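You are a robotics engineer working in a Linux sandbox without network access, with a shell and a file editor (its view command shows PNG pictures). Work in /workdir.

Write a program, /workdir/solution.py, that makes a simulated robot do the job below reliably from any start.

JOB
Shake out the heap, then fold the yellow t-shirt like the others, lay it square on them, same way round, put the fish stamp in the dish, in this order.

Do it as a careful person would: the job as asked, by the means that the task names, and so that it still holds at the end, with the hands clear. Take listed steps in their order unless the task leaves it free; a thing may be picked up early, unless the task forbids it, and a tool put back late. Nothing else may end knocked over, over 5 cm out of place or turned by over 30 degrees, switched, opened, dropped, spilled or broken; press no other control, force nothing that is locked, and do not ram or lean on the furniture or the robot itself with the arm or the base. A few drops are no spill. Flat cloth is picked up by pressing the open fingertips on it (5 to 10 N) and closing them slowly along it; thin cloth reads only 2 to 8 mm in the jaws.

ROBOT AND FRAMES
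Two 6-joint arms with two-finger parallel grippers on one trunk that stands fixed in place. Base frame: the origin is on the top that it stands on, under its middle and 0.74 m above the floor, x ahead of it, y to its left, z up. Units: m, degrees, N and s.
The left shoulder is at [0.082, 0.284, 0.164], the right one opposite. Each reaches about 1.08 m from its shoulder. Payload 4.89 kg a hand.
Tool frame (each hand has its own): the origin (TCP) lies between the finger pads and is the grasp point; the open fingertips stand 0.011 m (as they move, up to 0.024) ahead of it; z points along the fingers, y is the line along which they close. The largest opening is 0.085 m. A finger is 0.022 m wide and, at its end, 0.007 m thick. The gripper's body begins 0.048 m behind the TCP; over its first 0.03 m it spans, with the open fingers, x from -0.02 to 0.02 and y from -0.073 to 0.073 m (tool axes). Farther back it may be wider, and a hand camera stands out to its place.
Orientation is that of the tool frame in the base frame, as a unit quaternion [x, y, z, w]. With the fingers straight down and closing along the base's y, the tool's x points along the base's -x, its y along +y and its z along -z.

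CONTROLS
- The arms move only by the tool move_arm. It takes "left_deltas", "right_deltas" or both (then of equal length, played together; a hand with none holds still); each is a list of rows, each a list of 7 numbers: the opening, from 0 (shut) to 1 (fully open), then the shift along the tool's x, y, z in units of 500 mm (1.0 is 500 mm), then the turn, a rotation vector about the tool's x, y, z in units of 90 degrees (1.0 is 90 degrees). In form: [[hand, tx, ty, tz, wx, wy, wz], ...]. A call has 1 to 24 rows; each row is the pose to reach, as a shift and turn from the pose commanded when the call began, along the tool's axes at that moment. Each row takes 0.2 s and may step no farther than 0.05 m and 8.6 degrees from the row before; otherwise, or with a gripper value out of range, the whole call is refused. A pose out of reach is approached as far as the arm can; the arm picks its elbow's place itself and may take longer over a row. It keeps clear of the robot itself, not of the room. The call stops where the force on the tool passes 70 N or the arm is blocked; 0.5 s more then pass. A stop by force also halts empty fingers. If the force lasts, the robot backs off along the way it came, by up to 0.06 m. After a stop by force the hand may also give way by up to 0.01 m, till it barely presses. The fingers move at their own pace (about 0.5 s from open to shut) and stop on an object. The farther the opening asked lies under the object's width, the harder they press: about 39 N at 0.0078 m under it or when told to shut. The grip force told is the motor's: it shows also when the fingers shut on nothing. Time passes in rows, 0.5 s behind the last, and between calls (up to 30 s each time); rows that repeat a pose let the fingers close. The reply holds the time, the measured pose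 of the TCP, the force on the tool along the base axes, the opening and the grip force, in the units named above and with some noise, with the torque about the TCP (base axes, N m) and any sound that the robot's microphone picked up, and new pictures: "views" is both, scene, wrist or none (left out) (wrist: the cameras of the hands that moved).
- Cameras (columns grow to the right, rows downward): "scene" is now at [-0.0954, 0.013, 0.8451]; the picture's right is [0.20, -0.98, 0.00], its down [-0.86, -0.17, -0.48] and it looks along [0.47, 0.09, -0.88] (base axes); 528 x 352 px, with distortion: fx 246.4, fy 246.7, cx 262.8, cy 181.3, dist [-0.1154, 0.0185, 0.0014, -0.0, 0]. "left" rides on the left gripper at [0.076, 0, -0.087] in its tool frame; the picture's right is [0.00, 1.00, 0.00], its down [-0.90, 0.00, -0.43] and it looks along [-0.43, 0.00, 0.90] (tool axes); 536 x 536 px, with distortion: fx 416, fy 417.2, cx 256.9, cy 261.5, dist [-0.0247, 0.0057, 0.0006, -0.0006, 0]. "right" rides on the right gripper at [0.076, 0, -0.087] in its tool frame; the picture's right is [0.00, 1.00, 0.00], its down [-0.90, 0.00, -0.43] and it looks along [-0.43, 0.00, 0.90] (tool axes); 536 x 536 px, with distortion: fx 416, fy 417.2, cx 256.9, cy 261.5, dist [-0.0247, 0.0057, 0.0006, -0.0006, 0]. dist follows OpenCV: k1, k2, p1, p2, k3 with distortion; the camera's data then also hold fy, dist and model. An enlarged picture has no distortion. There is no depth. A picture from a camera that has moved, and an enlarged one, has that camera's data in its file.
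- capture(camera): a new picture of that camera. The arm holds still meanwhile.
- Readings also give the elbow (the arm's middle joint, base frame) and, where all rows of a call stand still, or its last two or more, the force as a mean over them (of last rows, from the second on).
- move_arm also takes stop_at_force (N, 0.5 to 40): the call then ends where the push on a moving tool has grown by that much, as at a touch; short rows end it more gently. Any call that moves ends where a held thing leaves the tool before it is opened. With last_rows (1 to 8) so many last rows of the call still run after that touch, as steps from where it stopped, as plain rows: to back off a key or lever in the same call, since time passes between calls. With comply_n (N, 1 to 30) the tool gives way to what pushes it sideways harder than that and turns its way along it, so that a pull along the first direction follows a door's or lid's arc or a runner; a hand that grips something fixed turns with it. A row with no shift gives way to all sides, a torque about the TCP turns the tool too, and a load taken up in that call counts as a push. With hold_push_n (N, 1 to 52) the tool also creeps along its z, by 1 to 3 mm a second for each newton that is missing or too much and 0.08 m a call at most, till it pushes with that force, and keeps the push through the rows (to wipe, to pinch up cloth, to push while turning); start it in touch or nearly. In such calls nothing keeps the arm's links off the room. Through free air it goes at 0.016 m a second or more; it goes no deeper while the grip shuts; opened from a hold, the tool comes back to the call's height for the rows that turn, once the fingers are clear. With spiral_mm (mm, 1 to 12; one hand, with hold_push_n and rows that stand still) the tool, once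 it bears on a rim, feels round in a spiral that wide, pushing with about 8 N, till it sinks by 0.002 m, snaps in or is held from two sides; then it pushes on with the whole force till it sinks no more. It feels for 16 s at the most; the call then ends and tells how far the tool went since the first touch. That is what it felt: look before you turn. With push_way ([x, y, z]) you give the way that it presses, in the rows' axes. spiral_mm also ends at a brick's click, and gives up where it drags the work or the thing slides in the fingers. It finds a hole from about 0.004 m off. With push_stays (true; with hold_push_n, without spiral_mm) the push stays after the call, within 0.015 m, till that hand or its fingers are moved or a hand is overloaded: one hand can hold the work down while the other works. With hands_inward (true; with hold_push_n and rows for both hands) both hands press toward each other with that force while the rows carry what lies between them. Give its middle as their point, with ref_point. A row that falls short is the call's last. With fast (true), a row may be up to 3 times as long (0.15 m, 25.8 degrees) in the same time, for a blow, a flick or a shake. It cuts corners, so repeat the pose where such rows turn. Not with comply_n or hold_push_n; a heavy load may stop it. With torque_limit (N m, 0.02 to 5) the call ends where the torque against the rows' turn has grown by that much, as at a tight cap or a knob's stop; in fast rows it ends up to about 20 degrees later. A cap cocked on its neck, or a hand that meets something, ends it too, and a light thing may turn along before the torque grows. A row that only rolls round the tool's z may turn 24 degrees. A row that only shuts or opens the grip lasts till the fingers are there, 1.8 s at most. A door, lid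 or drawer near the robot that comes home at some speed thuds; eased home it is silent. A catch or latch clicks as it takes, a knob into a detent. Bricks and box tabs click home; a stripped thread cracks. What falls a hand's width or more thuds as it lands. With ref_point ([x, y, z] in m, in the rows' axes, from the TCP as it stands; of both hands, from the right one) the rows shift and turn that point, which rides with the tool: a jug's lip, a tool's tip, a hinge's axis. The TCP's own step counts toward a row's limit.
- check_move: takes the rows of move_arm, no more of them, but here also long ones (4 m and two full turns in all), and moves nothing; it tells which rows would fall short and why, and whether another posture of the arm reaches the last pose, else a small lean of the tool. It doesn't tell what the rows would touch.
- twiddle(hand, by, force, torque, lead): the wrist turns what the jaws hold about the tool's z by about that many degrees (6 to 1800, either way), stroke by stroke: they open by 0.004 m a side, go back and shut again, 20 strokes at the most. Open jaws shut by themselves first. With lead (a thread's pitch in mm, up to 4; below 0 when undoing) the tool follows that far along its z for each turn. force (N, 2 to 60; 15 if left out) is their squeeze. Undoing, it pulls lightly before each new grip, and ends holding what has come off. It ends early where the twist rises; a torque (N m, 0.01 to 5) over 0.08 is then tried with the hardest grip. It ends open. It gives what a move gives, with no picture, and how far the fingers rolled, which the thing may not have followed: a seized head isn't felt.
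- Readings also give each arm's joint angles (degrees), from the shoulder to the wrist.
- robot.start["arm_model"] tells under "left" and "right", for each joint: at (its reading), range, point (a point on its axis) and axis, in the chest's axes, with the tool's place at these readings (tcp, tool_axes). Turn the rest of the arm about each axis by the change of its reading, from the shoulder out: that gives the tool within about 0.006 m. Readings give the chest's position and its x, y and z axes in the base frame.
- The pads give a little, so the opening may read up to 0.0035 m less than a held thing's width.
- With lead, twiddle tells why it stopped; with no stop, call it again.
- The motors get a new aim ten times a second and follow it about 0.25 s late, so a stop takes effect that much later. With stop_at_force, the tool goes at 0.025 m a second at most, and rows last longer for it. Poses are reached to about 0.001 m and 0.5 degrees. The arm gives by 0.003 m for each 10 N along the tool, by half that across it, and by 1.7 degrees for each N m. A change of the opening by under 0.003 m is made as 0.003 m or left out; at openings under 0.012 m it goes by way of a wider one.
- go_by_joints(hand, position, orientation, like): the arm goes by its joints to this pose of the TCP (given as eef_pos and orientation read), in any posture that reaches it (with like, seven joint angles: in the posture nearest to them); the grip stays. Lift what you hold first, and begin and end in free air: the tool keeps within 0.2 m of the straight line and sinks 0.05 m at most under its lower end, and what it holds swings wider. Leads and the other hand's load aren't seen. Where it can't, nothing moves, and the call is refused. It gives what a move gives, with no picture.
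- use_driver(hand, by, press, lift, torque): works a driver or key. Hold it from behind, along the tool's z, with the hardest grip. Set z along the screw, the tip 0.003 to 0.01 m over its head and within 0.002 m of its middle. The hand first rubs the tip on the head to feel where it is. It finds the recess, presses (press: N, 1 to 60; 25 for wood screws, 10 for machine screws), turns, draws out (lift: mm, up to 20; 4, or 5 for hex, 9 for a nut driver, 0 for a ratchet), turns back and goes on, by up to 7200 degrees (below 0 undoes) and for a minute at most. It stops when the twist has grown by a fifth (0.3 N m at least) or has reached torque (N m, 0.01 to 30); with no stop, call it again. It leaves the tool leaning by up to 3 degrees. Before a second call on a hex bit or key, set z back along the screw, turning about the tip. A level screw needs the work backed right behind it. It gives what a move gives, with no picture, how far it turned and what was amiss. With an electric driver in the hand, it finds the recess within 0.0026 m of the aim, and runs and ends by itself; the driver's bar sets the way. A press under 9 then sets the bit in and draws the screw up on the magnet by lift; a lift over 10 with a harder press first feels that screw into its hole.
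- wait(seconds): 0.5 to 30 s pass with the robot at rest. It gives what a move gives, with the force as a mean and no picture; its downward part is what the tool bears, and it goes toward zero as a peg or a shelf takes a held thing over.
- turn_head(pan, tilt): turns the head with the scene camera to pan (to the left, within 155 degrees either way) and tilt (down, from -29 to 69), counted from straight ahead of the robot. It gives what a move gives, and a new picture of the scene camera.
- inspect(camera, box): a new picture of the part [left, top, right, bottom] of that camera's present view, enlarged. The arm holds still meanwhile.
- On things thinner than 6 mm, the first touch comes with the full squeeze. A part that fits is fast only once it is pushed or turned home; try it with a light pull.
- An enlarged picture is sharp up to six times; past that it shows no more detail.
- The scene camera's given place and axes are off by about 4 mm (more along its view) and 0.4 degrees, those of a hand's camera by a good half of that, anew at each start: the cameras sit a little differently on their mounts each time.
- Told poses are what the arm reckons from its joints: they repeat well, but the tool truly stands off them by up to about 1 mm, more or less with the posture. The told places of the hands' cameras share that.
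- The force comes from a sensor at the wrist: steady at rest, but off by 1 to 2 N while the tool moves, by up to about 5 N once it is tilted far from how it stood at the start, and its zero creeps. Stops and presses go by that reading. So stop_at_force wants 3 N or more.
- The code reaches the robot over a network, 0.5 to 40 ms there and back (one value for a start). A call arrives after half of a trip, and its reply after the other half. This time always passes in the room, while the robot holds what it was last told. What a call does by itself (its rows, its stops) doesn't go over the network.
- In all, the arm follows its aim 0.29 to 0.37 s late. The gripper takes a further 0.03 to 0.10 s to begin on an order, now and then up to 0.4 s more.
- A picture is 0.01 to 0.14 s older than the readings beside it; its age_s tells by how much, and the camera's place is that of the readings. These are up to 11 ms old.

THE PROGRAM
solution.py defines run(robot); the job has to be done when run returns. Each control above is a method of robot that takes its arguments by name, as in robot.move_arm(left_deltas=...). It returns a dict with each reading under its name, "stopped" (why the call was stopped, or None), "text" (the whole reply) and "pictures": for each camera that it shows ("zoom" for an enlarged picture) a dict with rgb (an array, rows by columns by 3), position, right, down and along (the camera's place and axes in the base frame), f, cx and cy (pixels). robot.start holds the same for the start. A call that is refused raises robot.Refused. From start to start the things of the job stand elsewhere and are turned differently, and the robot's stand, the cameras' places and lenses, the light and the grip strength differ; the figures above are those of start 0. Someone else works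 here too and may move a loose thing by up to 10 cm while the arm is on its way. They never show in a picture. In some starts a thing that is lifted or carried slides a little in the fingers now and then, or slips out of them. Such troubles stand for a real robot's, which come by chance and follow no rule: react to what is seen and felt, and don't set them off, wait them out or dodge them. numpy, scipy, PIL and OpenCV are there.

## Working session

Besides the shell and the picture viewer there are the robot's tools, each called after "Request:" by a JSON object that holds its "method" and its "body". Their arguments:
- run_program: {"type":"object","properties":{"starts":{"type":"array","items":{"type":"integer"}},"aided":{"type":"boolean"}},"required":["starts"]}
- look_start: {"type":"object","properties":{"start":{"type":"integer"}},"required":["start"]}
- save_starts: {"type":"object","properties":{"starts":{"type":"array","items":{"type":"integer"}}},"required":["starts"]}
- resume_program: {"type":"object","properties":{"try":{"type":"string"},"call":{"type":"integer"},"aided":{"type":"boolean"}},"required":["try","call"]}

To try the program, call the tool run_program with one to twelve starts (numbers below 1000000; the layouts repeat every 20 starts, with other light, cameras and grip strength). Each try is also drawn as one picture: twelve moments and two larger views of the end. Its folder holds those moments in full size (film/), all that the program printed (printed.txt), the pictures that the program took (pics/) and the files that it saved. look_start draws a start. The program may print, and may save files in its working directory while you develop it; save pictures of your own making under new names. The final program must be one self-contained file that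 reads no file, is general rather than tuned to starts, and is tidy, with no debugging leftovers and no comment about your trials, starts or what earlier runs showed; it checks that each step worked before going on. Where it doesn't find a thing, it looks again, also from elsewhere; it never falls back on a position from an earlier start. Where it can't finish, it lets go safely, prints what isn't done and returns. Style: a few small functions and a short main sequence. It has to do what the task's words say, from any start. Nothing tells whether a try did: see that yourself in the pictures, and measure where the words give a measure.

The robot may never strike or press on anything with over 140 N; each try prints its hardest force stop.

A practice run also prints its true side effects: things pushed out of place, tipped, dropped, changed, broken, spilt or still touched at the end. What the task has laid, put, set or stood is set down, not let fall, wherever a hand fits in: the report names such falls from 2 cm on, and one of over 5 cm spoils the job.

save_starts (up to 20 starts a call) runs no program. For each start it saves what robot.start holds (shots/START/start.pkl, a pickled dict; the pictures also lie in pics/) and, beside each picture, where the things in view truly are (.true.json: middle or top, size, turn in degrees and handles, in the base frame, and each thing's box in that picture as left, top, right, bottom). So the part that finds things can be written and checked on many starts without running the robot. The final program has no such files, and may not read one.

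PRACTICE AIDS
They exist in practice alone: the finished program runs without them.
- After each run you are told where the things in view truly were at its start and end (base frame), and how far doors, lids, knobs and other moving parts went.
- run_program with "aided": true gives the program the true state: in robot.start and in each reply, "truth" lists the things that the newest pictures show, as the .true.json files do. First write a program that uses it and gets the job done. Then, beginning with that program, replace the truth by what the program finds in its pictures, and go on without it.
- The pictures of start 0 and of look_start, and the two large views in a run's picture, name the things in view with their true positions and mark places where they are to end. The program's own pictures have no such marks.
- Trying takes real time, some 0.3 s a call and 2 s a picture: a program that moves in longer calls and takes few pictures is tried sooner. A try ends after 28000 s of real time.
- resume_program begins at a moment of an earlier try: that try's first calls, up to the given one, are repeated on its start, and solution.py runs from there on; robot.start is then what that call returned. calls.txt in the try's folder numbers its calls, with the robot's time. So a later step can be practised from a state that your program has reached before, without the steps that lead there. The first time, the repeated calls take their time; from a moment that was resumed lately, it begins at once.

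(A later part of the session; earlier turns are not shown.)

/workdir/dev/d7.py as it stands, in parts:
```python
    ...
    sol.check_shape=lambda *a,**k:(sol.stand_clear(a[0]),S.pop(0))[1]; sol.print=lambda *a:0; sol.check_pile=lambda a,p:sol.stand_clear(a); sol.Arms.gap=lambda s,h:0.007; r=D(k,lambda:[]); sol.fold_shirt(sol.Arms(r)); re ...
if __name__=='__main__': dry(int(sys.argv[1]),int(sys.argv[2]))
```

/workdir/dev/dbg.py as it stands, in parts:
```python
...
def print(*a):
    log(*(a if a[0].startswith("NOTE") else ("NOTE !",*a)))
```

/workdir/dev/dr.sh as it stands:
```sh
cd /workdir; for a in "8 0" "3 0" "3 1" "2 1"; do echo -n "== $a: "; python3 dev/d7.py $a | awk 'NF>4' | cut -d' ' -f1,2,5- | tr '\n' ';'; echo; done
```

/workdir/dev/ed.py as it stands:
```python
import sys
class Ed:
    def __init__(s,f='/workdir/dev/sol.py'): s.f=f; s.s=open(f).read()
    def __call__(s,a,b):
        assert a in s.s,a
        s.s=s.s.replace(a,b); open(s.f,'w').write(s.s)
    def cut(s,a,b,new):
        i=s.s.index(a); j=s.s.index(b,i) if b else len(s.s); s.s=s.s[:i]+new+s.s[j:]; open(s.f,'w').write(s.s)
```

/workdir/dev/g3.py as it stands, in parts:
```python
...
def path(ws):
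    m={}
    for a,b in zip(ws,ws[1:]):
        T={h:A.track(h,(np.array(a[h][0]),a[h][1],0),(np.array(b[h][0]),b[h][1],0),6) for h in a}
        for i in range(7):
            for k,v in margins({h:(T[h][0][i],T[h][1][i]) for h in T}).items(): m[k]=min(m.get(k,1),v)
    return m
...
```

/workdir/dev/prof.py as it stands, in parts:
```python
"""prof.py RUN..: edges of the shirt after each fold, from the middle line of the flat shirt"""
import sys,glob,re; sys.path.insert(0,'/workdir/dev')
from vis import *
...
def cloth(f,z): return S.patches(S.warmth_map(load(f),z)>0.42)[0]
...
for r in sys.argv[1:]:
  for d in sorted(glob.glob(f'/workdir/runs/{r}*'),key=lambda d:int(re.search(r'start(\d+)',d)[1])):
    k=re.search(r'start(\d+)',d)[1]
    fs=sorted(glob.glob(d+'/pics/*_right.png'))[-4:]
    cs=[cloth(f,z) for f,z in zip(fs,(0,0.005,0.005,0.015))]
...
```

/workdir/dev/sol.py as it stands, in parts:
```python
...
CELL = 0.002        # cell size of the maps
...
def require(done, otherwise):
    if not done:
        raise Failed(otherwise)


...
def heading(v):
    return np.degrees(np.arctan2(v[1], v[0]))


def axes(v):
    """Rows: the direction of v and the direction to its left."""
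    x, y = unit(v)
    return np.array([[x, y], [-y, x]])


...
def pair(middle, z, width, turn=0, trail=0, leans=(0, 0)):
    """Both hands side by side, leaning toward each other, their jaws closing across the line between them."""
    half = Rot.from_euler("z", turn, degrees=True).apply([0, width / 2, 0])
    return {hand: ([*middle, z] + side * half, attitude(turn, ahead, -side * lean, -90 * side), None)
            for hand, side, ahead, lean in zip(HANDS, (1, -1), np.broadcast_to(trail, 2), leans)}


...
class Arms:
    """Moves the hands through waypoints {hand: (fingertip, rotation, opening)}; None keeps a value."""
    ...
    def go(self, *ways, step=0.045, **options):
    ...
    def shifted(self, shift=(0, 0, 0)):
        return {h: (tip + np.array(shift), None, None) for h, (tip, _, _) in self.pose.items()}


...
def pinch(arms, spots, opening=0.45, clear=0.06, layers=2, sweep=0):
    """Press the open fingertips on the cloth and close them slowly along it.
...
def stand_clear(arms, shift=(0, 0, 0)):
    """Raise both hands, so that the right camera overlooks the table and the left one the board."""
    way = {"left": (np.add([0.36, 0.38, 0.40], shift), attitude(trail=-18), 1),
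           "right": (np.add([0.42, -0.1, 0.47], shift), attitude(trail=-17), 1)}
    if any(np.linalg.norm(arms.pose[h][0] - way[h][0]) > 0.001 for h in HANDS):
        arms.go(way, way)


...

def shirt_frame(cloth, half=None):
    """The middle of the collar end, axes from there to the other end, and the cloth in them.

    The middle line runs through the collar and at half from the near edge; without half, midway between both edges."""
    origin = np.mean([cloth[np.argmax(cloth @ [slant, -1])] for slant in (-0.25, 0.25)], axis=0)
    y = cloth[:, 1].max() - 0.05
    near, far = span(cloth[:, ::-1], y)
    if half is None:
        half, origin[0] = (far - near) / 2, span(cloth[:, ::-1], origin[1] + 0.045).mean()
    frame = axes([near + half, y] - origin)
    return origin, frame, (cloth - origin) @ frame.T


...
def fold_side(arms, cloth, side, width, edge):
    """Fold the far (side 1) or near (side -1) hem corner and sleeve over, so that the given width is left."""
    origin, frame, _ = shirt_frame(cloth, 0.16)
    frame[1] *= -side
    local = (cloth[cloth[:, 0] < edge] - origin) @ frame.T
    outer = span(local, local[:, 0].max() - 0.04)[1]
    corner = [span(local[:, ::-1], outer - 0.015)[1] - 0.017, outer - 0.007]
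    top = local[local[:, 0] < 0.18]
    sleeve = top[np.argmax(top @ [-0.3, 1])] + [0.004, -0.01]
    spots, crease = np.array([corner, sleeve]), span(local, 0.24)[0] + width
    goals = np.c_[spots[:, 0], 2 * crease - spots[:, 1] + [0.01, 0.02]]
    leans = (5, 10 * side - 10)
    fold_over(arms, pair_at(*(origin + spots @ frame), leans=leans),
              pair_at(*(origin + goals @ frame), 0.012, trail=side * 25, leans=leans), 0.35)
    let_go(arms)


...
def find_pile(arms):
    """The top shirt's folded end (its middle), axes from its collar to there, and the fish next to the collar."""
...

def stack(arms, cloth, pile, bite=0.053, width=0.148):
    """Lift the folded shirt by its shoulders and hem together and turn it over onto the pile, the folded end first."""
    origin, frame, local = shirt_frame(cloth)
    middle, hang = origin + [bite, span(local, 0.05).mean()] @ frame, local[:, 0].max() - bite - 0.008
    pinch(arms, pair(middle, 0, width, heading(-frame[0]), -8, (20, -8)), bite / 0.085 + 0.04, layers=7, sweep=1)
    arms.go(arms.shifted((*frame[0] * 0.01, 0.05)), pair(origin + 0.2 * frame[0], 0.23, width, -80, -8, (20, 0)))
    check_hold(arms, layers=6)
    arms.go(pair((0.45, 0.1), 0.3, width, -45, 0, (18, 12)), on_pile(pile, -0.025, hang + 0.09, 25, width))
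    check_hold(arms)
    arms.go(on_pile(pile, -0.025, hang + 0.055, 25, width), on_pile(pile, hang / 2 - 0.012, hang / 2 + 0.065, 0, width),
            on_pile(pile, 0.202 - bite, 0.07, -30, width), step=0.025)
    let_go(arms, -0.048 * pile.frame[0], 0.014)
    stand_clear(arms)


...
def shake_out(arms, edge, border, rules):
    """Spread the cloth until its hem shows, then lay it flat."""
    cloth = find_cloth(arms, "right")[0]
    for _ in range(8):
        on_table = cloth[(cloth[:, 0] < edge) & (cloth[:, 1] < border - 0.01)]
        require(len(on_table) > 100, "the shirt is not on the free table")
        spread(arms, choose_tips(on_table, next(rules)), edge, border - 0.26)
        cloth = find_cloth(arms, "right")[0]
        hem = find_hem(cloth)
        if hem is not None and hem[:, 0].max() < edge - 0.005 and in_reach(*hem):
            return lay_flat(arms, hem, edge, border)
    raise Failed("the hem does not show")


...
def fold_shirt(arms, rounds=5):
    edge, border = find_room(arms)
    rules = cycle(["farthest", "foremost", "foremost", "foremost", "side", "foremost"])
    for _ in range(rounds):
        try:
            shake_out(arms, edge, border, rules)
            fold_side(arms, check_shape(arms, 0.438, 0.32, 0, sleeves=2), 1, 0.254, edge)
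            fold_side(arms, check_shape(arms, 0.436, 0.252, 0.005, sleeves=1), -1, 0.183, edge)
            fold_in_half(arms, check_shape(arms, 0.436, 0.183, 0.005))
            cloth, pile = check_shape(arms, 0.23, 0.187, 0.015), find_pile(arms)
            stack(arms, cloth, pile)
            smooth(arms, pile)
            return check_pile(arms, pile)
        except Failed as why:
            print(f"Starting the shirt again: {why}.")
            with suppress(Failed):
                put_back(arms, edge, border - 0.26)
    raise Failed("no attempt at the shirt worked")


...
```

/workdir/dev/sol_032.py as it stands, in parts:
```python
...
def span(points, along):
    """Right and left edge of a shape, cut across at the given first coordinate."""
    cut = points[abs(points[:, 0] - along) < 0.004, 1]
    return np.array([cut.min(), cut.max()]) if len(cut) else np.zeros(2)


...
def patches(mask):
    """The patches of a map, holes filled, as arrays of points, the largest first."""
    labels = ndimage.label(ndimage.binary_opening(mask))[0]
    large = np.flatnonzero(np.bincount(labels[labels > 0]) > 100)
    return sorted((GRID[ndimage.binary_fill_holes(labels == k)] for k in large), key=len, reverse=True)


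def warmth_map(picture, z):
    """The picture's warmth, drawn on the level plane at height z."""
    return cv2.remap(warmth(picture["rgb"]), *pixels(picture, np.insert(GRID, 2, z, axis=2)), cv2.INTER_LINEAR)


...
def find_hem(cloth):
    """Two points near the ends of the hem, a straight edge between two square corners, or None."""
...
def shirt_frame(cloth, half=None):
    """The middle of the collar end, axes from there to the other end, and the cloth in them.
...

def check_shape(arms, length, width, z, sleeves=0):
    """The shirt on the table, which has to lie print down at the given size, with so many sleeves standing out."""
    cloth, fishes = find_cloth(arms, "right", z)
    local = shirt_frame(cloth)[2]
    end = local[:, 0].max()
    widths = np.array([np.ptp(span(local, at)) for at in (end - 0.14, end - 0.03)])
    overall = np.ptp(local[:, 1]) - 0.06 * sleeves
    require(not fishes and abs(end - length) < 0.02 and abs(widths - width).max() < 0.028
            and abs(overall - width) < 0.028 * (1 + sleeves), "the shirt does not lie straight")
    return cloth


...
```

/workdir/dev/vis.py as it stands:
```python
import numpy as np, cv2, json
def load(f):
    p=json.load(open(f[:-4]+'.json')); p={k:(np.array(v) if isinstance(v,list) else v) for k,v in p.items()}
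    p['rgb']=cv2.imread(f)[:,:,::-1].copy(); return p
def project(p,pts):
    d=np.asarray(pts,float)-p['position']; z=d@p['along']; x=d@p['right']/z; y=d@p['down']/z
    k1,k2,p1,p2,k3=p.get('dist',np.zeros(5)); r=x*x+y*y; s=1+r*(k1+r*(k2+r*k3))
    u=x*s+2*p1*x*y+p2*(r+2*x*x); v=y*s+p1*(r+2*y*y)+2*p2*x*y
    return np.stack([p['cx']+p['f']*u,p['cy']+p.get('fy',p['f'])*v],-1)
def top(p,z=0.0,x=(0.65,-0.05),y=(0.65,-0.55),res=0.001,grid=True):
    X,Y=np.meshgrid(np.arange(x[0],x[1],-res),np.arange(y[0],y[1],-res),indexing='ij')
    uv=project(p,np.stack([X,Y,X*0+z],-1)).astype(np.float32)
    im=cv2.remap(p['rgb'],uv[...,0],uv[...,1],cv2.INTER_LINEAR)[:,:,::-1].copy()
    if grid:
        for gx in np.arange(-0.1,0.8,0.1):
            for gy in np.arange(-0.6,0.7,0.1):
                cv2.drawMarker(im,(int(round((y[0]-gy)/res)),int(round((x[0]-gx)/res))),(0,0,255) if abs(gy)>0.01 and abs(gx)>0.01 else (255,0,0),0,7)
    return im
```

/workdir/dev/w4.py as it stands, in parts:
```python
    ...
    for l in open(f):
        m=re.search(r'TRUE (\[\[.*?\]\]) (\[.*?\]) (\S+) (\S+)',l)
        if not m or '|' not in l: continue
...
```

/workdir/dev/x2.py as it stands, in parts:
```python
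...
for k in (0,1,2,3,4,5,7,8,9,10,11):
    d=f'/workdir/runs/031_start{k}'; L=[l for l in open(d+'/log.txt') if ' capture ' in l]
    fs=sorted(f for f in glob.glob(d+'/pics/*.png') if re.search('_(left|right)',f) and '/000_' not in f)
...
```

View /workdir/pics/m.png

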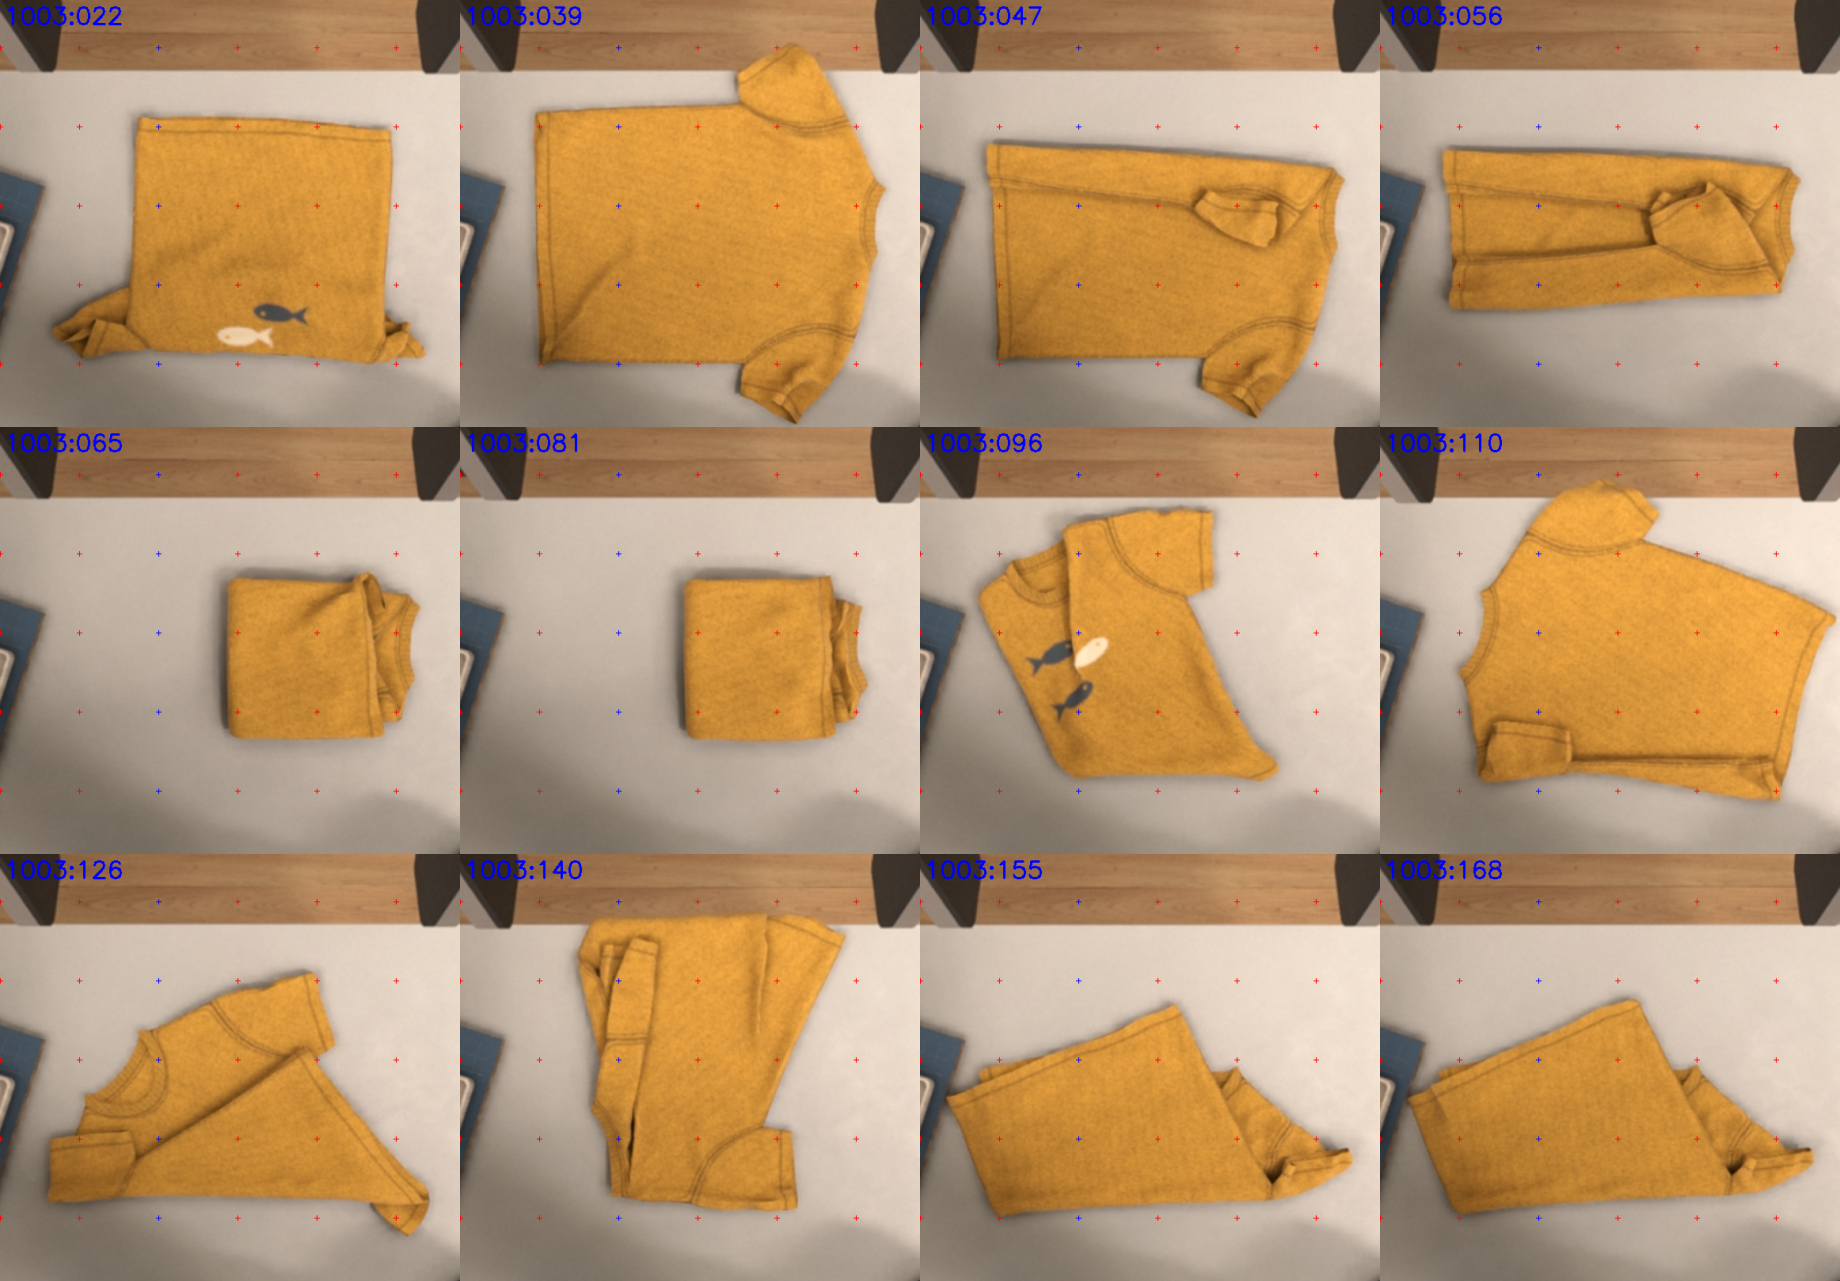

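```bash
cd /workdir; cat > dev/col.py <<'E'
import sys,glob,re,pickle,os; sys.path.insert(0,'/workdir/dev')
from vis import *
import sol_032 as S
np.set_printoptions(linewidth=200,suppress=True)
def data():
    D=[]
    for d in sorted(sum((glob.glob(f'/workdir/runs/{r}_*') for r in ('027','028','029','030','031','033')),[])):
        if not os.path.exists(d+'/log.txt'): continue
        caps=[l for l in open(d+'/log.txt') if ' capture ' in l]
        fs=[f for f in sorted(glob.glob(d+'/pics/*t.png')) if '/000_' not in f]
        if len(fs)!=len(caps): print('skip',d,len(fs),len(caps)); continue
        st=0
        for f,l in zip(fs,caps):
            if 'check_shape' not in l: st=0; continue
            m=re.search(r'TRUE (\[\[.*?\]\]) (\[.*?\])',l)
            if m and st<4: D.append((f[14:],st,S.patches(S.warmth_map(load(f),(0,0.005,0.005,0.015)[st])>0.42)[0],np.array(eval(m[2]))))
            st+=1
    return D
if not os.path.exists('/tmp/col.pkl'): pickle.dump(data(),open('/tmp/col.pkl','wb'))
D=pickle.load(open('/tmp/col.pkl','rb'))
def old(cloth): return np.mean([cloth[np.argmax(cloth @ [slant, -1])] for slant in (-0.25, 0.25)], axis=0)
def new(cloth,n=25,w=2):
    outline = cloth[np.unique(cloth[:, 0], return_index=True)[1]]
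    tips = (outline[:-2*n] + outline[2*n:]) / 2
    return tips[np.argmax(ndimage.gaussian_filter1d(outline[n:-n, 1] - w * tips[:, 1],2))]
from scipy import ndimage
if __name__=='__main__':
  for st in range(4):
    E=[x for x in D if x[1]==st]
    for name,fn in (('old',old),('new25',new),('new26',lambda c:new(c,26)),('new24',lambda c:new(c,24))):
        e=np.array([fn(c)-t[:2] for _,_,c,t in E])*1000; med=np.median(e,0)
        print(st,len(E),name,med.round(1),(1.48*np.median(abs(e-med),0)).round(1),[(E[i][0][:-10],e[i].round().tolist()) for i in np.flatnonzero(abs(e-med).max(1)>8)][:7])
  c=S.patches(S.warmth_map(load('/workdir/runs/032_start1007/pics/038_right.png'),0)>0.42)[0]; print(old(c),new(c))
E
python3 dev/col.py
```

```text
0 70 old [ -1. -12.] [3. 3.] [('031_start11/pics/190', [-26.0, -9.0]), ('031_start11/pics/246', [-16.0, -6.0]), ('033_start1003/pics/039', [-32.0, 2.0])]
0 70 new25 [ -0.5 -12. ] [3.7 3. ] [('031_start11/pics/190', [-24.0, -7.0]), ('031_start11/pics/246', [-20.0, -4.0])]
0 70 new26 [ -1. -11.] [3. 3.] [('028_start13/pics/038', [-1.0, -3.0]), ('031_start11/pics/190', [-26.0, -5.0]), ('031_start11/pics/246', [-22.0, -2.0])]
0 70 new24 [  0. -11.] [3. 3.] [('028_start5/pics/038', [-8.0, -13.0]), ('031_start11/pics/190', [-24.0, -8.0]), ('031_start11/pics/246', [-18.0, -5.0]), ('031_start5/pics/173', [-8.0, -13.0])]
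1 69 old [ -1. -10.] [3. 3.] [('031_start11/pics/197', [-24.0, -7.0]), ('031_start11/pics/255', [-17.0, -4.0]), ('033_start1003/pics/047', [10.0, -6.0])]
1 69 new25 [ -1. -10.] [3. 3.] [('031_start11/pics/197', [-24.0, -5.0]), ('031_start11/pics/255', [-21.0, 1.0]), ('031_start5/pics/052', [-9.0, -11.0])]
1 69 new26 [-1. -9.] [3. 3.] [('031_start11/pics/197', [-26.0, -3.0]), ('031_start11/pics/255', [-17.0, 4.0]), ('031_start5/pics/052', [-9.0, -11.0])]
1 69 new24 [-1. -9.] [3. 3.] [('031_start11/pics/197', [-22.0, -6.0]), ('031_start11/pics/255', [-19.0, 0.0])]
2 68 old [ -0.5 -10. ] [2.2 3. ] [('031_start11/pics/204', [-22.0, -6.0]), ('031_start11/pics/261', [-18.0, -3.0])]
2 68 new25 [ -1. -10.] [3. 3.] [('031_start11/pics/204', [-25.0, -2.0]), ('031_start11/pics/261', [-21.0, 2.0])]
2 68 new26 [-1. -9.] [3. 3.] [('031_start11/pics/204', [-25.0, 0.0]), ('031_start11/pics/261', [-17.0, 4.0])]
2 68 new24 [ 0. -9.] [3. 3.] [('031_start11/pics/204', [-23.0, -3.0]), ('031_start11/pics/261', [-19.0, 1.0])]
3 66 old [-1. -6.] [3. 3.] [('031_start11/pics/269', [-16.0, 1.0]), ('033_start1003/pics/065', [7.0, -4.0])]
3 66 new25 [-1. -6.] [3. 3.] [('031_start11/pics/269', [-19.0, 8.0])]
3 66 new26 [-1. -5.] [3. 3.] [('028_start5/pics/069', [-9.0, -6.0]), ('031_start11/pics/269', [-15.0, 10.0])]
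3 66 new24 [-1. -5.] [3. 3.] [('031_start11/pics/269', [-21.0, 5.0]), ('033_start120/pics/070', [4.0, -13.0])]
[ 0.344 -0.32 ] [ 0.344 -0.32 ]
```

```bash
cd /workdir; cat dev/d7.py; cat dev/dry.py | head -80; sh dev/dr.sh
```

```text
"""dry run with drawn shapes: d7.py start way [quiet]"""
import sys; sys.path.insert(0,'/workdir/dev')
from dry import *; import json,glob,traceback,cv2,sol
def shape(poly,c,ang):
    P=np.array(poly)@sol.axes([np.cos(np.radians(ang)),np.sin(np.radians(ang))])+c; m=np.zeros(sol.GRID.shape[:2],np.uint8)
    cv2.fillPoly(m,[np.int32(((P-sol.GRID[0,0])/sol.CELL)[:,::-1])],1); return sol.GRID[m>0]
SIDE=[(0,0.161),(0.245,0.161),(0.24,0.2),(0.32,0.231),(0.39,0.14),(0.43,0.053),(0.417,0)]; FOLD=[(0,0.093),(0.405,0.093),(0.43,0.053),(0.417,0)]
mir=lambda a,b:a+[(u,-v) for u,v in b[::-1]]
class D(Dry):
    def move_arm(s,**kw):
        for h in ('left','right'):
            if h+'_deltas' in kw:
                r=np.vstack([np.zeros(7),kw[h+'_deltas']]); m=3 if kw.get('fast') else 1; q=Rot.from_rotvec(r[:,4:]*90,degrees=True)
                assert np.linalg.norm(np.diff(r[:,1:4],axis=0),axis=1).max()*0.5<=0.05*m and np.degrees((q[:-1].inv()*q[1:]).magnitude()).max()<=8.6*m
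                if 'stop_at_force' in kw: kw[h+'_deltas']=[list(r[-1]*0.67)]
        return Dry.move_arm(s,**kw)
def dry(k,face):
    T=json.load(open(f'/workdir/shots/{k}/pics/000_scene.true.json'))['things']; b=[t for t in T if t['name']=='shirt board'][0]; a=np.radians(b['yaw']-90)
    F=sol.axes([np.cos(a),np.sin(a)]); border=min((b['centre'][:2]+np.array([u,-0.185])@F)[1] for u in(-.15,.15)); hem=np.array([0.348,min(border-0.03,0.12)])
    S=[shape([(0.125,0),(0,0.09),(-0.125,0),(0,-0.09)],(0.43,-0.105),-60),shape(mir(SIDE[:2],SIDE[:2]),(0.52,border-0.26),180),shape(mir(SIDE,SIDE),hem,-90),shape(mir(FOLD,SIDE),hem+[0.01,0],-90),shape(mir(FOLD,FOLD),hem,-90),
       shape(mir([(0.2,0.093)]+FOLD[1:],[(0.2,0.093)]+FOLD[1:]),hem,-90)]
    sol.find_room=lambda a:(0.57,border); sol.find_cloth=lambda *a:(sol.stand_clear(a[0]),S.pop(0) if S else 0,[0.02*F[0]])[1:]; sol.print_faces_robot=lambda *a:face
    sol.find_pile=lambda a:(sol.stand_clear(a),sol.Pile(b['centre'][:2]+np.array([0.116,0.068])@F,F,np.zeros(2)))[1]
    sol.check_shape=lambda *a,**k:(sol.stand_clear(a[0]),S.pop(0))[1]; sol.print=lambda *a:0; sol.check_pile=lambda a,p:sol.stand_clear(a); sol.Arms.gap=lambda s,h:0.007; r=D(k,lambda:[]); sol.fold_shirt(sol.Arms(r)); return r
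if __name__=='__main__': dry(int(sys.argv[1]),int(sys.argv[2]))
"""Dry-run robot: kinematics only, reports the margins of every call."""
import numpy as np, pickle, sys, runpy, os, builtins
from scipy.spatial.transform import Rotation as Rot
os.chdir('/tmp')
L=runpy.run_path('/workdir/dev/lib.py'); skeleton=L['skeleton']
def un(v): return v/np.linalg.norm(v)
def pts(h,sk,pos,rot):
    sh,ue,el,w1,P,W=sk[:6]; base=np.array([0.06,0.42 if h=='left' else -0.42,0.164]); n=un(base-sh); a5=un(W-P); z=rot.apply([0,0,1]); T=lambda *v:pos+rot.apply(v)
    caps=[(base-[0,0,0.12],base+[0,0,0.02],0.06),(sh-0.02*n,sh+0.1*n,0.06),(sh,ue,0.05),(ue-0.01*n,ue+0.11*n,0.055),(el,w1,0.04),(w1-0.02*n,P,0.04),(P-0.02*a5,W,0.04),(W-0.02*z,W+0.14*z,0.04),
      (T(0,-0.04,-0.07),T(0,0.04,-0.07),0.025),(T(0,0,-0.07),T(0,0,0.01),0.014),(T(0.04,0,-0.11),T(0.08,0,-0.1),0.025)]
    t=np.linspace(0,1,12)[:,None]
    return np.vstack([a*(1-t)+b*t for a,b,r in caps]),np.repeat([c[2] for c in caps],12)
def j6(sk,rot):
    a5=un(sk[5]-sk[4]); return np.degrees(np.arccos(np.clip(-a5@rot.apply([1,0,0]),-1,1)))
def margins(pose):
    S={h:skeleton(h,*pose[h]) for h in pose}; P={h:pts(h,S[h][0],*pose[h]) for h in S}
    dist=lambda a,b:(np.linalg.norm(a[0][:,None]-b[0][None],axis=2)-a[1][:,None]-b[1][None]).min()
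    return dict(wall=min(S[h][0][1:3,0].min() for h in S)+0.15, reach=0.817-max(S[h][1] for h in S), sing=min(S[h][2] for h in S)/10,
        arms=dist(P['left'],P['right']), own=min(dist((P[h][0][:36],P[h][1][:36]),(P[h][0][60:],P[h][1][60:])) for h in S),
        mast=min((np.hypot(P[h][0][:,0],P[h][0][:,1])-P[h][1]).min()-0.035 for h in S), table=min((P[h][0][:,2]-P[h][1])[np.r_[60:96,131]].min() for h in S),
        j6=min(175-j6(S[h][0],pose[h][1]) for h in S)/500)
class Dry:
    class Refused(Exception): pass
    def __init__(s,k,truth):
        s.start=pickle.load(open(f'/workdir/shots/{k}/start.pkl','rb')); s.truth=truth; s.n=0; s.rec=[]
        s.pose={h:(np.array(s.start[h+'_eef_pos']),Rot.from_quat(s.start[h+'_orientation'])) for h in('left','right')}; s.t=0
        s.start=s.reply()
    def reply(s):
        d=dict(s.start); d['clock']=s.t; d['pictures']={**d['pictures'],'zoom':d['pictures']['scene']}; d['truth']=s.truth()
        for h,(p,r) in s.pose.items(): d[h+'_eef_pos']=list(p); d[h+'_orientation']=list(r.as_quat())
        return d
    def move_arm(s,**kw):
        p0=dict(s.pose); rows={h:kw[h+'_deltas'] for h in p0 if h+'_deltas' in kw}; ms=[]
        for i in range(len(next(iter(rows.values())))):
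            for h in rows:
                r=np.array(rows[h][i]); s.pose[h]=(p0[h][0]+p0[h][1].apply(r[1:4]*0.5),p0[h][1]*Rot.from_rotvec(r[4:]*90,degrees=True))
            ms.append(margins(s.pose)); s.rec.append((s.n+1,dict(s.pose))); s.t+=0.2
        s.t+=0.7; s.n+=1
        f=sys._getframe(); 
        while f.f_code.co_name in('move_arm','play','go','move','f'): f=f.f_back
        builtins.print(s.n,f.f_code.co_name,f.f_lineno,f't{s.t:.0f}',' '.join(f"{k} {min(m[k] for m in ms):.3f}@{np.argmin([m[k] for m in ms])}" for k in ms[0] if min(m[k] for m in ms)<0.035))
        return s.reply()
    def __getattr__(s,k): return lambda **kw: s.reply()
== 8 0: 20 lay_flat j6 0.025@17;22 let_go wall 0.033@6;23 stand_clear wall 0.028@1;31 pinch wall 0.020@14;38 pinch j6 0.030@22;39 pinch j6 0.030@0;40 pinch j6 0.032@0;41 pinch j6 0.032@0;45 pinch arms 0.032@22;49 stack arms 0.034@4;52 let_go reach 0.020@7;
== 3 0: 20 lay_flat j6 0.022@17;23 stand_clear wall 0.028@1;31 pinch wall 0.017@14;38 pinch j6 0.032@22;39 pinch j6 0.032@0;40 pinch j6 0.033@0;41 pinch j6 0.033@0;46 pinch reach 0.034@22 arms 0.030@22;50 stack arms 0.029@4;
== 3 1: 21 lay_flat j6 0.030@11;22 let_go j6 0.030@5;32 pinch wall 0.017@14;39 pinch j6 0.032@22;40 pinch j6 0.032@1;41 pinch j6 0.033@0;42 pinch j6 0.033@0;47 pinch reach 0.034@22 arms 0.030@22;51 stack arms 0.029@4;
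== 2 1: 21 lay_flat j6 0.029@11;22 let_go j6 0.029@5;32 pinch wall 0.020@14;39 pinch j6 0.030@22;40 pinch j6 0.030@0;41 pinch j6 0.032@0;42 pinch j6 0.032@0;46 pinch arms 0.032@22;50 stack arms 0.034@4;53 let_go reach 0.032@7;
```

```bash
cd /workdir; cat > dev/gain.py <<'E'
import sys,glob,re; sys.path.insert(0,'/workdir/dev')
from vis import *
import sol_032 as S
np.set_printoptions(linewidth=200,suppress=True,precision=1)
def cloth(f,z): return S.patches(S.warmth_map(load(f),z)>0.42)[0]
R=[];H=[]
for r in ('030','032','033'):
  for d in sorted(glob.glob(f'/workdir/runs/{r}*')):
    fs=sorted(glob.glob(d+'/pics/*_right.png'))
    border=S.patches(S.warmth_map(load(d+'/pics/002_left.png'),0.009)<-0.1)[0][:,1].min(); hem=S.find_hem(cloth(fs[-5],0)); H.append(border-hem[:,1].max())
    sets=[fs[-4:]]+([fs[4:8]] if d.endswith('032_start1007') else [])
    for fs in sets:
      cs=[cloth(f,z) for f,z in zip(fs,(0,0.005,0.005,0.015))]
      l0=S.shirt_frame(cs[0],0.16)[2]; new=r=='033' and '1007' not in d
      c1=0.254-S.span(l0,0.24)[1] if new else 0.094
      o,F,l=S.shirt_frame(cs[1],0.16); far=-S.span(l,0.24)[0]
      c2=0.183-far if new else 0.094
      l2=(cs[2]-o)@F.T; col=(np.mean([cs[2][np.argmax(cs[2]@[s,-1])] for s in (-0.25,0.25)],0)-o)@F[1]
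      R.append([c1,far,c2,*[S.span(l2,a)[1] for a in (0.04,0.22,0.4)],*[-S.span(l2,a)[0] for a in (0.04,0.22,0.4)],-col,S.span(l0,0.24)[1]])
      if d.endswith('032_start1007'): print(np.array(R[-1])*1000)
R=np.array(R)*1000; c1,far,c2=R[:,:3].T; near,f2,col=R[:,3:6],R[:,6:9],R[:,9]
print('hem to border',np.sort(H)*1000)
print('far-c1',np.mean(far-c1),np.std(far-c1),'vs near edge',np.polyfit(R[:,10],far-c1,1),'near-c2',(near-c2[:,None]).mean(0),(near-c2[:,None]).std(0),'corr',np.corrcoef(far-c1,(near-c2[:,None]).T)[0].round(2).tolist())
for C1,C2 in ((94,94),(93,91),(92,91)):
  for g in (0,0.5,1):
    r=far-c1-np.mean(far-c1); n=near+(C2-g*r-c2)[:,None]; f=f2+(C1-c1)[:,None]; w=n+f; off=col-(f-n)[:,0]/2
    print(C1,C2,g,'width',w.mean(0),w.std(0),w.min(0),w.max(0),'collar off %.1f %.1f %.1f'%(off.mean(),off.std(),abs(off).max()))
E
python3 dev/gain.py
```

```text
[ 94.   87.1  94.   97.3  96.8 100.2  72.7  79.3  77.8 -12.  164.7]
[ 94.   81.6  94.   94.9  96.4  94.   69.1  79.6  68.1   1.  161.6]
hem to border [ -2.9  55.5  76.4  77.8  78.   78.8  79.2  79.2  80.6  81.5  82.3  82.4  85.3  85.6  85.6  87.5  87.8  88.8  90.3 100.3 121.6 127.7 130.4 135.9 135.9 136.8 137.9 138.  138.1 138.3 138.3 138.4 138.6
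 140.6 142.1 143.6]
far-c1 1.2403989751740365 5.381501656427329 vs near edge [   0.8 -124.8] near-c2 [1.4 2.6 4.3] [5.7 3.4 3.5] corr [1.0, -0.41, -0.25, -0.14]
94 94 0 width [187.7 190.4 182.5] [8.3 6.2 5.5] [164. 176. 162.] [202.4 204.2 196.3] collar off 2.9 4.6 13.9
94 94 0.5 width [187.7 190.4 182.5] [7.7 4.3 4.5] [170.8 178.7 168.8] [199.3 200.5 191.3] collar off 2.9 5.5 17.3
94 94 1 width [187.7 190.4 182.5] [8.  3.7 5. ] [173.6 179.2 170.5] [199.9 198.7 194.8] collar off 2.9 6.6 20.7
93 91 0 width [183.7 186.4 178.5] [8.3 6.2 5.5] [160. 172. 158.] [198.4 200.2 192.3] collar off 1.9 4.6 12.9
93 91 0.5 width [183.7 186.4 178.5] [7.7 4.3 4.5] [166.8 174.7 164.8] [195.3 196.5 187.3] collar off 1.9 5.5 16.3
93 91 1 width [183.7 186.4 178.5] [8.  3.7 5. ] [169.6 175.2 166.5] [195.9 194.7 190.8] collar off 1.9 6.6 19.7
92 91 0 width [182.7 185.4 177.5] [8.3 6.2 5.5] [159. 171. 157.] [197.4 199.2 191.3] collar off 2.4 4.6 13.4
92 91 0.5 width [182.7 185.4 177.5] [7.7 4.3 4.5] [165.8 173.7 163.8] [194.3 195.5 186.3] collar off 2.4 5.5 16.8
92 91 1 width [182.7 185.4 177.5] [8.  3.7 5. ] [168.6 174.2 165.5] [194.9 193.7 189.8] collar off 2.4 6.6 20.2
```

```bash
cd /workdir/dev; python3 - <<'E'
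from ed import *
rep=Ed()
rep('''def shirt_frame(cloth, half=None):''','''def find_collar(cloth, half=25):
    """The point midway between the two tips that stand out beside the neck's notch, half so many cells to each side."""
    outline = cloth[np.unique(cloth[:, 0], return_index=True)[1]]
    between = (outline[:-2 * half] + outline[2 * half:]) / 2
    require(len(between), "no collar shows")
    return between[ndimage.gaussian_filter1d(outline[half:-half, 1] - 2 * between[:, 1], 2).argmax()]


def shirt_frame(cloth, half=None):''')
rep('''    origin = np.mean([cloth[np.argmax(cloth @ [slant, -1])] for slant in (-0.25, 0.25)], axis=0)
    y = cloth[:, 1].max() - 0.05
''','''    origin, y = find_collar(cloth), cloth[:, 1].max() - 0.05
''')
rep('''def find_collar(cloth, half=25):
    """The point midway between the two tips that stand out beside the neck's notch, half so many cells to each side."""
    outline = cloth[np.unique(cloth[:, 0], return_index=True)[1]]
''','''def find_collar(cloth):
    """The point midway between the two tips beside the neck's notch, on the right end of the cloth."""
    outline, half = cloth[np.unique(cloth[:, 0], return_index=True)[1]], round(0.05 / CELL)
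''')
rep('''    """Fold the far (side 1) or near (side -1) hem corner and sleeve over, so that the given width is left."""''',
'''    """Fold the far (side 1) or near (side -1) hem corner and sleeve over, so that the given width is left.

    The crease is measured both from the middle line and from the opposite edge."""''')
rep("span(local, 0.24)[0] + width\n","np.mean([0.093, span(local, 0.24)[0] + width])\n")
rep("1, 0.254, edge)","1, 0.257, edge)"); rep("-1, 0.183, edge)","-1, 0.181, edge)")
E
python3 - <<'E'
import sys; sys.path.insert(0,'/workdir/dev')
from col import *; import sol
X=[(n,c) for n,st,c,t in D if st==3]+[(f[14:],S.patches(S.warmth_map(load(f),0.015)>0.42)[0]) for f in ['/workdir/runs/032_start1007/pics/072_right.png']]
for n,c in X[-40:]:
    l=sol.shirt_frame(c)[2]; m=sol.span(l,0.05).mean(); print(n[:-10].ljust(26),*[np.int32(1000*(sol.span(l,a)-m)) for a in (0.025,0.03,0.035,0.05,0.12,0.2)],int(m*1000))
E
```

```text
030_start115/pics/073      [-91  92] [-91  94] [-91  94] [-94  94] [-95  94] [-92  97] 0
030_start116/pics/076      [-92  92] [-93  93] [-93  93] [-94  94] [-95  99] [-94 102] -3
030_start117/pics/068      [-92  93] [-92  93] [-92  91] [-93  93] [-93  94] [-96 100] -1
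030_start118/pics/065      [-88  92] [-88  92] [-90  92] [-93  93] [-93  95] [-91  98] -2
030_start119/pics/069      [-92  89] [-92  89] [-92  91] [-93  93] [-94  93] [-94  97] 0
030_start120/pics/126      [-97  96] [-97  96] [-97  96] [-97  97] [-102   97] [-98  99] 0
030_start121/pics/071      [-90  89] [-90  91] [-90  91] [-91  91] [-92  93] [-93  94] 0
030_start122/pics/072      [-95  99] [-97  99] [-97  98] [-98  98] [-99 101] [-102  105] -1
030_start123/pics/073      [-94  97] [-94  97] [-96  97] [-96  96] [-98  98] [-95  94] 0
031_start0/pics/176        [-92  95] [-92  95] [-92  95] [-94  94] [-96  95] [-94  97] 0
031_start1/pics/156        [-96  95] [-96  97] [-96  97] [-96  96] [-99  98] [-99  99] 0
031_start10/pics/074       [-95  96] [-97  96] [-97  96] [-98  98] [-97  96] [-94  95] 0
031_start10/pics/215       [-76  83] [-83  85] [-89  86] [-90  90] [-84  89] [-85  92] -3
031_start11/pics/068       [-95  97] [-95  96] [-95  96] [-96  96] [-96  99] [-92 102] -1
031_start11/pics/269       [-90  75] [-90  79] [-92  81] [-94  94] [-96 104] [-105   82] 2
031_start11/pics/391       [-82  89] [-85  89] [-85  89] [-90  90] [-90  92] [-88  98] -3
031_start2/pics/143        [-82  83] [-83  87] [-89  88] [-94  94] [-92 100] [-90  99] -2
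031_start3/pics/156        [-95  98] [-96  98] [-98  99] [-98  98] [-95  96] [-98  90] 4
031_start3/pics/236        [-89  86] [-89  88] [-89  90] [-92  92] [-97  94] [-97  96] 0
031_start4/pics/062        [-85  88] [-85  88] [-85  90] [-88  88] [-90  91] [-93  92] 0
031_start4/pics/170        [-92  91] [-92  91] [-92  91] [-93  93] [-99 101] [-97 100] -1
031_start5/pics/074        [-91  84] [-91  94] [-91  94] [-94  94] [-92  93] [-88  91] -1
031_start5/pics/194        [-89  84] [-90  88] [-90  89] [-91  91] [-93  96] [-92 100] -3
031_start7/pics/158        [-85  91] [-87  91] [-96  90] [-91  91] [-91  97] [-96  96] -1
031_start8/pics/089        [-82  85] [-83  85] [-83  87] [-90  90] [-91  95] [-91  99] -3
031_start9/pics/069        [-87  90] [-89  90] [-91  90] [-93  93] [-98  95] [-97  94] 0
033_start1000/pics/071     [-88  85] [-88  89] [-88  91] [-91  91] [-92  95] [-92  95] -1
033_start1003/pics/065     [-75  80] [-75  80] [-79  96] [-100  100] [-90 101] [-94  99] -3
033_start1003/pics/230     [-93  90] [-93  92] [-93  92] [-94  94] [-94  91] [-91  95] -1
033_start1006/pics/075     [-84  86] [-84  86] [-84  85] [-87  87] [-92  94] [-93  97] -3
033_start1007/pics/069     [-89  91] [-91  92] [-93  92] [-94  94] [-93  97] [-94 101] -2
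033_start1009/pics/076     [-83  90] [-85  90] [-87  90] [-90  90] [-92  91] [-91  92] 0
033_start1010/pics/072     [-94  87] [-94  89] [-92  89] [-93  93] [-93  90] [-90  93] 0
033_start1011/pics/075     [-82  86] [-82  86] [-86  86] [-86  86] [-90  88] [-90  92] 0
033_start116/pics/076      [-88  89] [-88  91] [-88  89] [-90  90] [-95  92] [-98  99] 0
033_start117/pics/071      [-85  82] [-86  83] [-86  85] [-89  89] [-90  94] [-91  98] -3
033_start118/pics/062      [-82  79] [-84  83] [-86  83] [-89  89] [-93  90] [-90  96] -1
033_start120/pics/070      [-90  92] [-90  92] [-90  91] [-91  91] [-92  92] [-89  94] -2
033_start122/pics/071      [-87  87] [-87  87] [-87  88] [-88  88] [-91  93] [-92  96] -2
032_start1007/pics/072     [-77  82] [-79  82] [-79  82] [-82  82] [-90  89] [-87  88] 0
```

```bash
cd /workdir/dev; python3 - <<'E'
from ed import *
rep=Ed()
rep("def stack(arms, cloth, pile, bite=0.053, width=0.148):","def stack(arms, cloth, pile, bite=0.053):")
rep('''    pinch(arms, pair(middle, 0, width, heading(-frame[0])''','''    width = np.clip(np.ptp(span(local, 0.03)) - 0.038, 0.13, 0.148)
    pinch(arms, pair(middle, 0, width, heading(-frame[0])''')
rep("hem[:, 0].max() < edge - 0.005 and","all(hem.max(0) < [edge - 0.005, border - 0.02]) and")
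E
cd ..; cat dev/sol.py > solution.py; cat >> solution.py <<'E'


def run(robot):
    arms = Arms(robot); pile = find_pile(arms)
    Arms.holds = lambda *a, **k: True
    for w in (0.13, 0.122, 0.114):
      for ang in (84, 96):
        F = axes([np.cos(np.radians(ang)), np.sin(np.radians(ang))])
        local = np.array([[u, v] for u in np.arange(0, 0.226, 0.002) for v in (-w / 2 - 0.019, w / 2 + 0.019)])
        globals()["shirt_frame"] = lambda c: (np.array([0.36, -0.345]), F, local)
        clip = np.clip
        np.clip = lambda x, a, b, **k: x if (a, b) == (0.13, 0.148) else clip(x, a, b, **k)
        try:
            stack(arms, None, pile); print(w, ang, "ok")
        except Failed as why:
            print(w, ang, why, arms.state["text"][:300], arms.state["left_eef_pos"])
            with suppress(Failed):
                arms.go(arms.shifted((0, 0, 0.1))); stand_clear(arms)
        np.clip = clip
E
```

```text
(no output)
```

Request:
{"method": "run_program", "body": {"starts": [3,2], "aided": true}}

```text
start 3: the program ran to its end; ended at 137 s after 42 calls; force stops 0; side effects: none; picture: runs/034_start3/film.png
truly, at the start (base frame, m): yellow t-shirt middle [0.427, -0.114, 0.032], its own corners (two of the hem, then the upper outer ends) [[0.506, -0.11, 0.001], [0.434, -0.119, 0.001], [0.378, -0.016, 0.001], [0.482, -0.191, 0.001]], the middle of its top edge [0.343, -0.092, 0.005], 20% lying open; fish stamp middle [0.211, 0.265, 0.023], turned 72.0 degrees; dish top [0.344, 0.221, 0.013], turned 72.0 degrees; dish middle [0.344, 0.221, 0.017], turned 72.0 degrees; folded yellow t-shirt middle [0.365, 0.43, 0.04], turned 73.0 degrees; shirt board middle [0.339, 0.365, 0.005], turned 72.0 degrees; folded yellow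 t-shirt middle [0.356, 0.428, 0.019], turned 70.0 degrees
truly, at the end (base frame, m): yellow t-shirt middle [0.427, -0.114, 0.032], its own corners (two of the hem, then the upper outer ends) [[0.506, -0.11, 0.001], [0.434, -0.119, 0.001], [0.378, -0.016, 0.001], [0.482, -0.191, 0.001]], the middle of its top edge [0.343, -0.092, 0.005], 20% lying open; fish stamp middle [0.211, 0.265, 0.023], turned 72.0 degrees; dish top [0.344, 0.221, 0.013], turned 72.0 degrees; folded yellow t-shirt middle [0.365, 0.43, 0.04], turned 73.0 degrees; folded yellow t-shirt middle [0.356, 0.428, 0.019], turned 70.0 degrees; shirt board middle [0.339, 0.365, 0.005], turned 72.0 degrees; dish middle [0.344, 0.221, 0.017], turned 72.0 degrees
0.13 84 a pose was out of reach clock: 18.7
left_eef_pos: [0.4917, 0.4635, 0.2774]
left_orientation: [0.793, 0.559, 0.041, 0.239]
left_force: [0.3, 0.7, 0.9]
left_ft_torque: [-0.06, 0.11, -0.03]
left_finger_gap: 0.0
left_grasp_force: 29.4
left_joint angles: [-40.5, -18.7, 0.0, 120.5, 104.2, 62.0, -149.6]
left_elbow: [-0.0391, 0.32 [0.4917, 0.4635, 0.2774]
0.13 96 a pose was out of reach clock: 30.8
left_eef_pos: [0.4581, -0.3116, 0.0607]
left_orientation: [0.987, 0.065, -0.137, -0.051]
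left_force: [0.2, -0.1, -0.4]
left_ft_torque: [0.01, 0.05, 0.0]
left_finger_gap: 0.0559
left_grasp_force: 0.1
left_joint angles: [49.5, 65.0, 0.0, 28.9, 79.7, 80.9, -124.1]
left_elbow: [0.305, 0.1221 [0.4581, -0.3116, 0.0607]
0.122 84 ok
0.122 96 ok
0.114 84 ok
0.114 96 ok

start 2: the program ran to its end; ended at 126 s after 40 calls; force stops 0; side effects: none; picture: runs/034_start2/film.png
truly, at the start (base frame, m): yellow t-shirt middle [0.427, -0.114, 0.032], its own corners (two of the hem, then the upper outer ends) [[0.506, -0.11, 0.001], [0.434, -0.119, 0.001], [0.378, -0.016, 0.001], [0.482, -0.191, 0.001]], the middle of its top edge [0.343, -0.092, 0.005], 20% lying open; fish stamp middle [0.265, 0.221, 0.023], turned 96.0 degrees; dish top [0.404, 0.235, 0.013], turned 96.0 degrees; dish middle [0.404, 0.235, 0.017], turned 96.0 degrees; shirt board middle [0.341, 0.364, 0.005], turned 96.0 degrees
truly, at the end (base frame, m): yellow t-shirt middle [0.427, -0.114, 0.032], its own corners (two of the hem, then the upper outer ends) [[0.506, -0.11, 0.001], [0.434, -0.119, 0.001], [0.378, -0.016, 0.001], [0.482, -0.191, 0.001]], the middle of its top edge [0.343, -0.092, 0.005], 20% lying open; fish stamp middle [0.265, 0.221, 0.023], turned 96.0 degrees; dish top [0.404, 0.235, 0.013], turned 96.0 degrees; folded yellow t-shirt middle [0.339, 0.434, 0.04], turned 97.0 degrees; folded yellow t-shirt middle [0.327, 0.425, 0.019], turned 94.0 degrees; shirt board middle [0.341, 0.364, 0.005], turned 96.0 degrees; dish middle [0.404, 0.235, 0.017], turned 96.0 degrees
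0.13 84 a pose was out of reach clock: 18.5
left_eef_pos: [0.4444, 0.5273, 0.2782]
left_orientation: [0.649, 0.738, -0.016, 0.185]
left_force: [-0.2, 1.5, -2.2]
left_ft_torque: [-0.28, -0.11, -0.02]
left_finger_gap: 0.0
left_grasp_force: 21.3
left_joint angles: [-49.3, -20.3, 0.0, 118.4, 95.9, 68.7, -132.4]
left_elbow: [-0.031, 0. [0.4444, 0.5273, 0.2782]
0.13 96 a pose was out of reach clock: 29.7
left_eef_pos: [0.4565, -0.3125, 0.1034]
left_orientation: [0.988, 0.066, -0.128, -0.05]
left_force: [-0.6, 0.0, 0.8]
left_ft_torque: [0.01, -0.08, -0.01]
left_finger_gap: 0.0568
left_grasp_force: 0.0
left_joint angles: [49.8, 64.0, 0.0, 24.6, 75.1, 81.6, -123.5]
left_elbow: [0.3009, 0.12 [0.4565, -0.3125, 0.1034]
0.122 84 ok
0.122 96 ok
0.114 84 ok
0.114 96 ok
```

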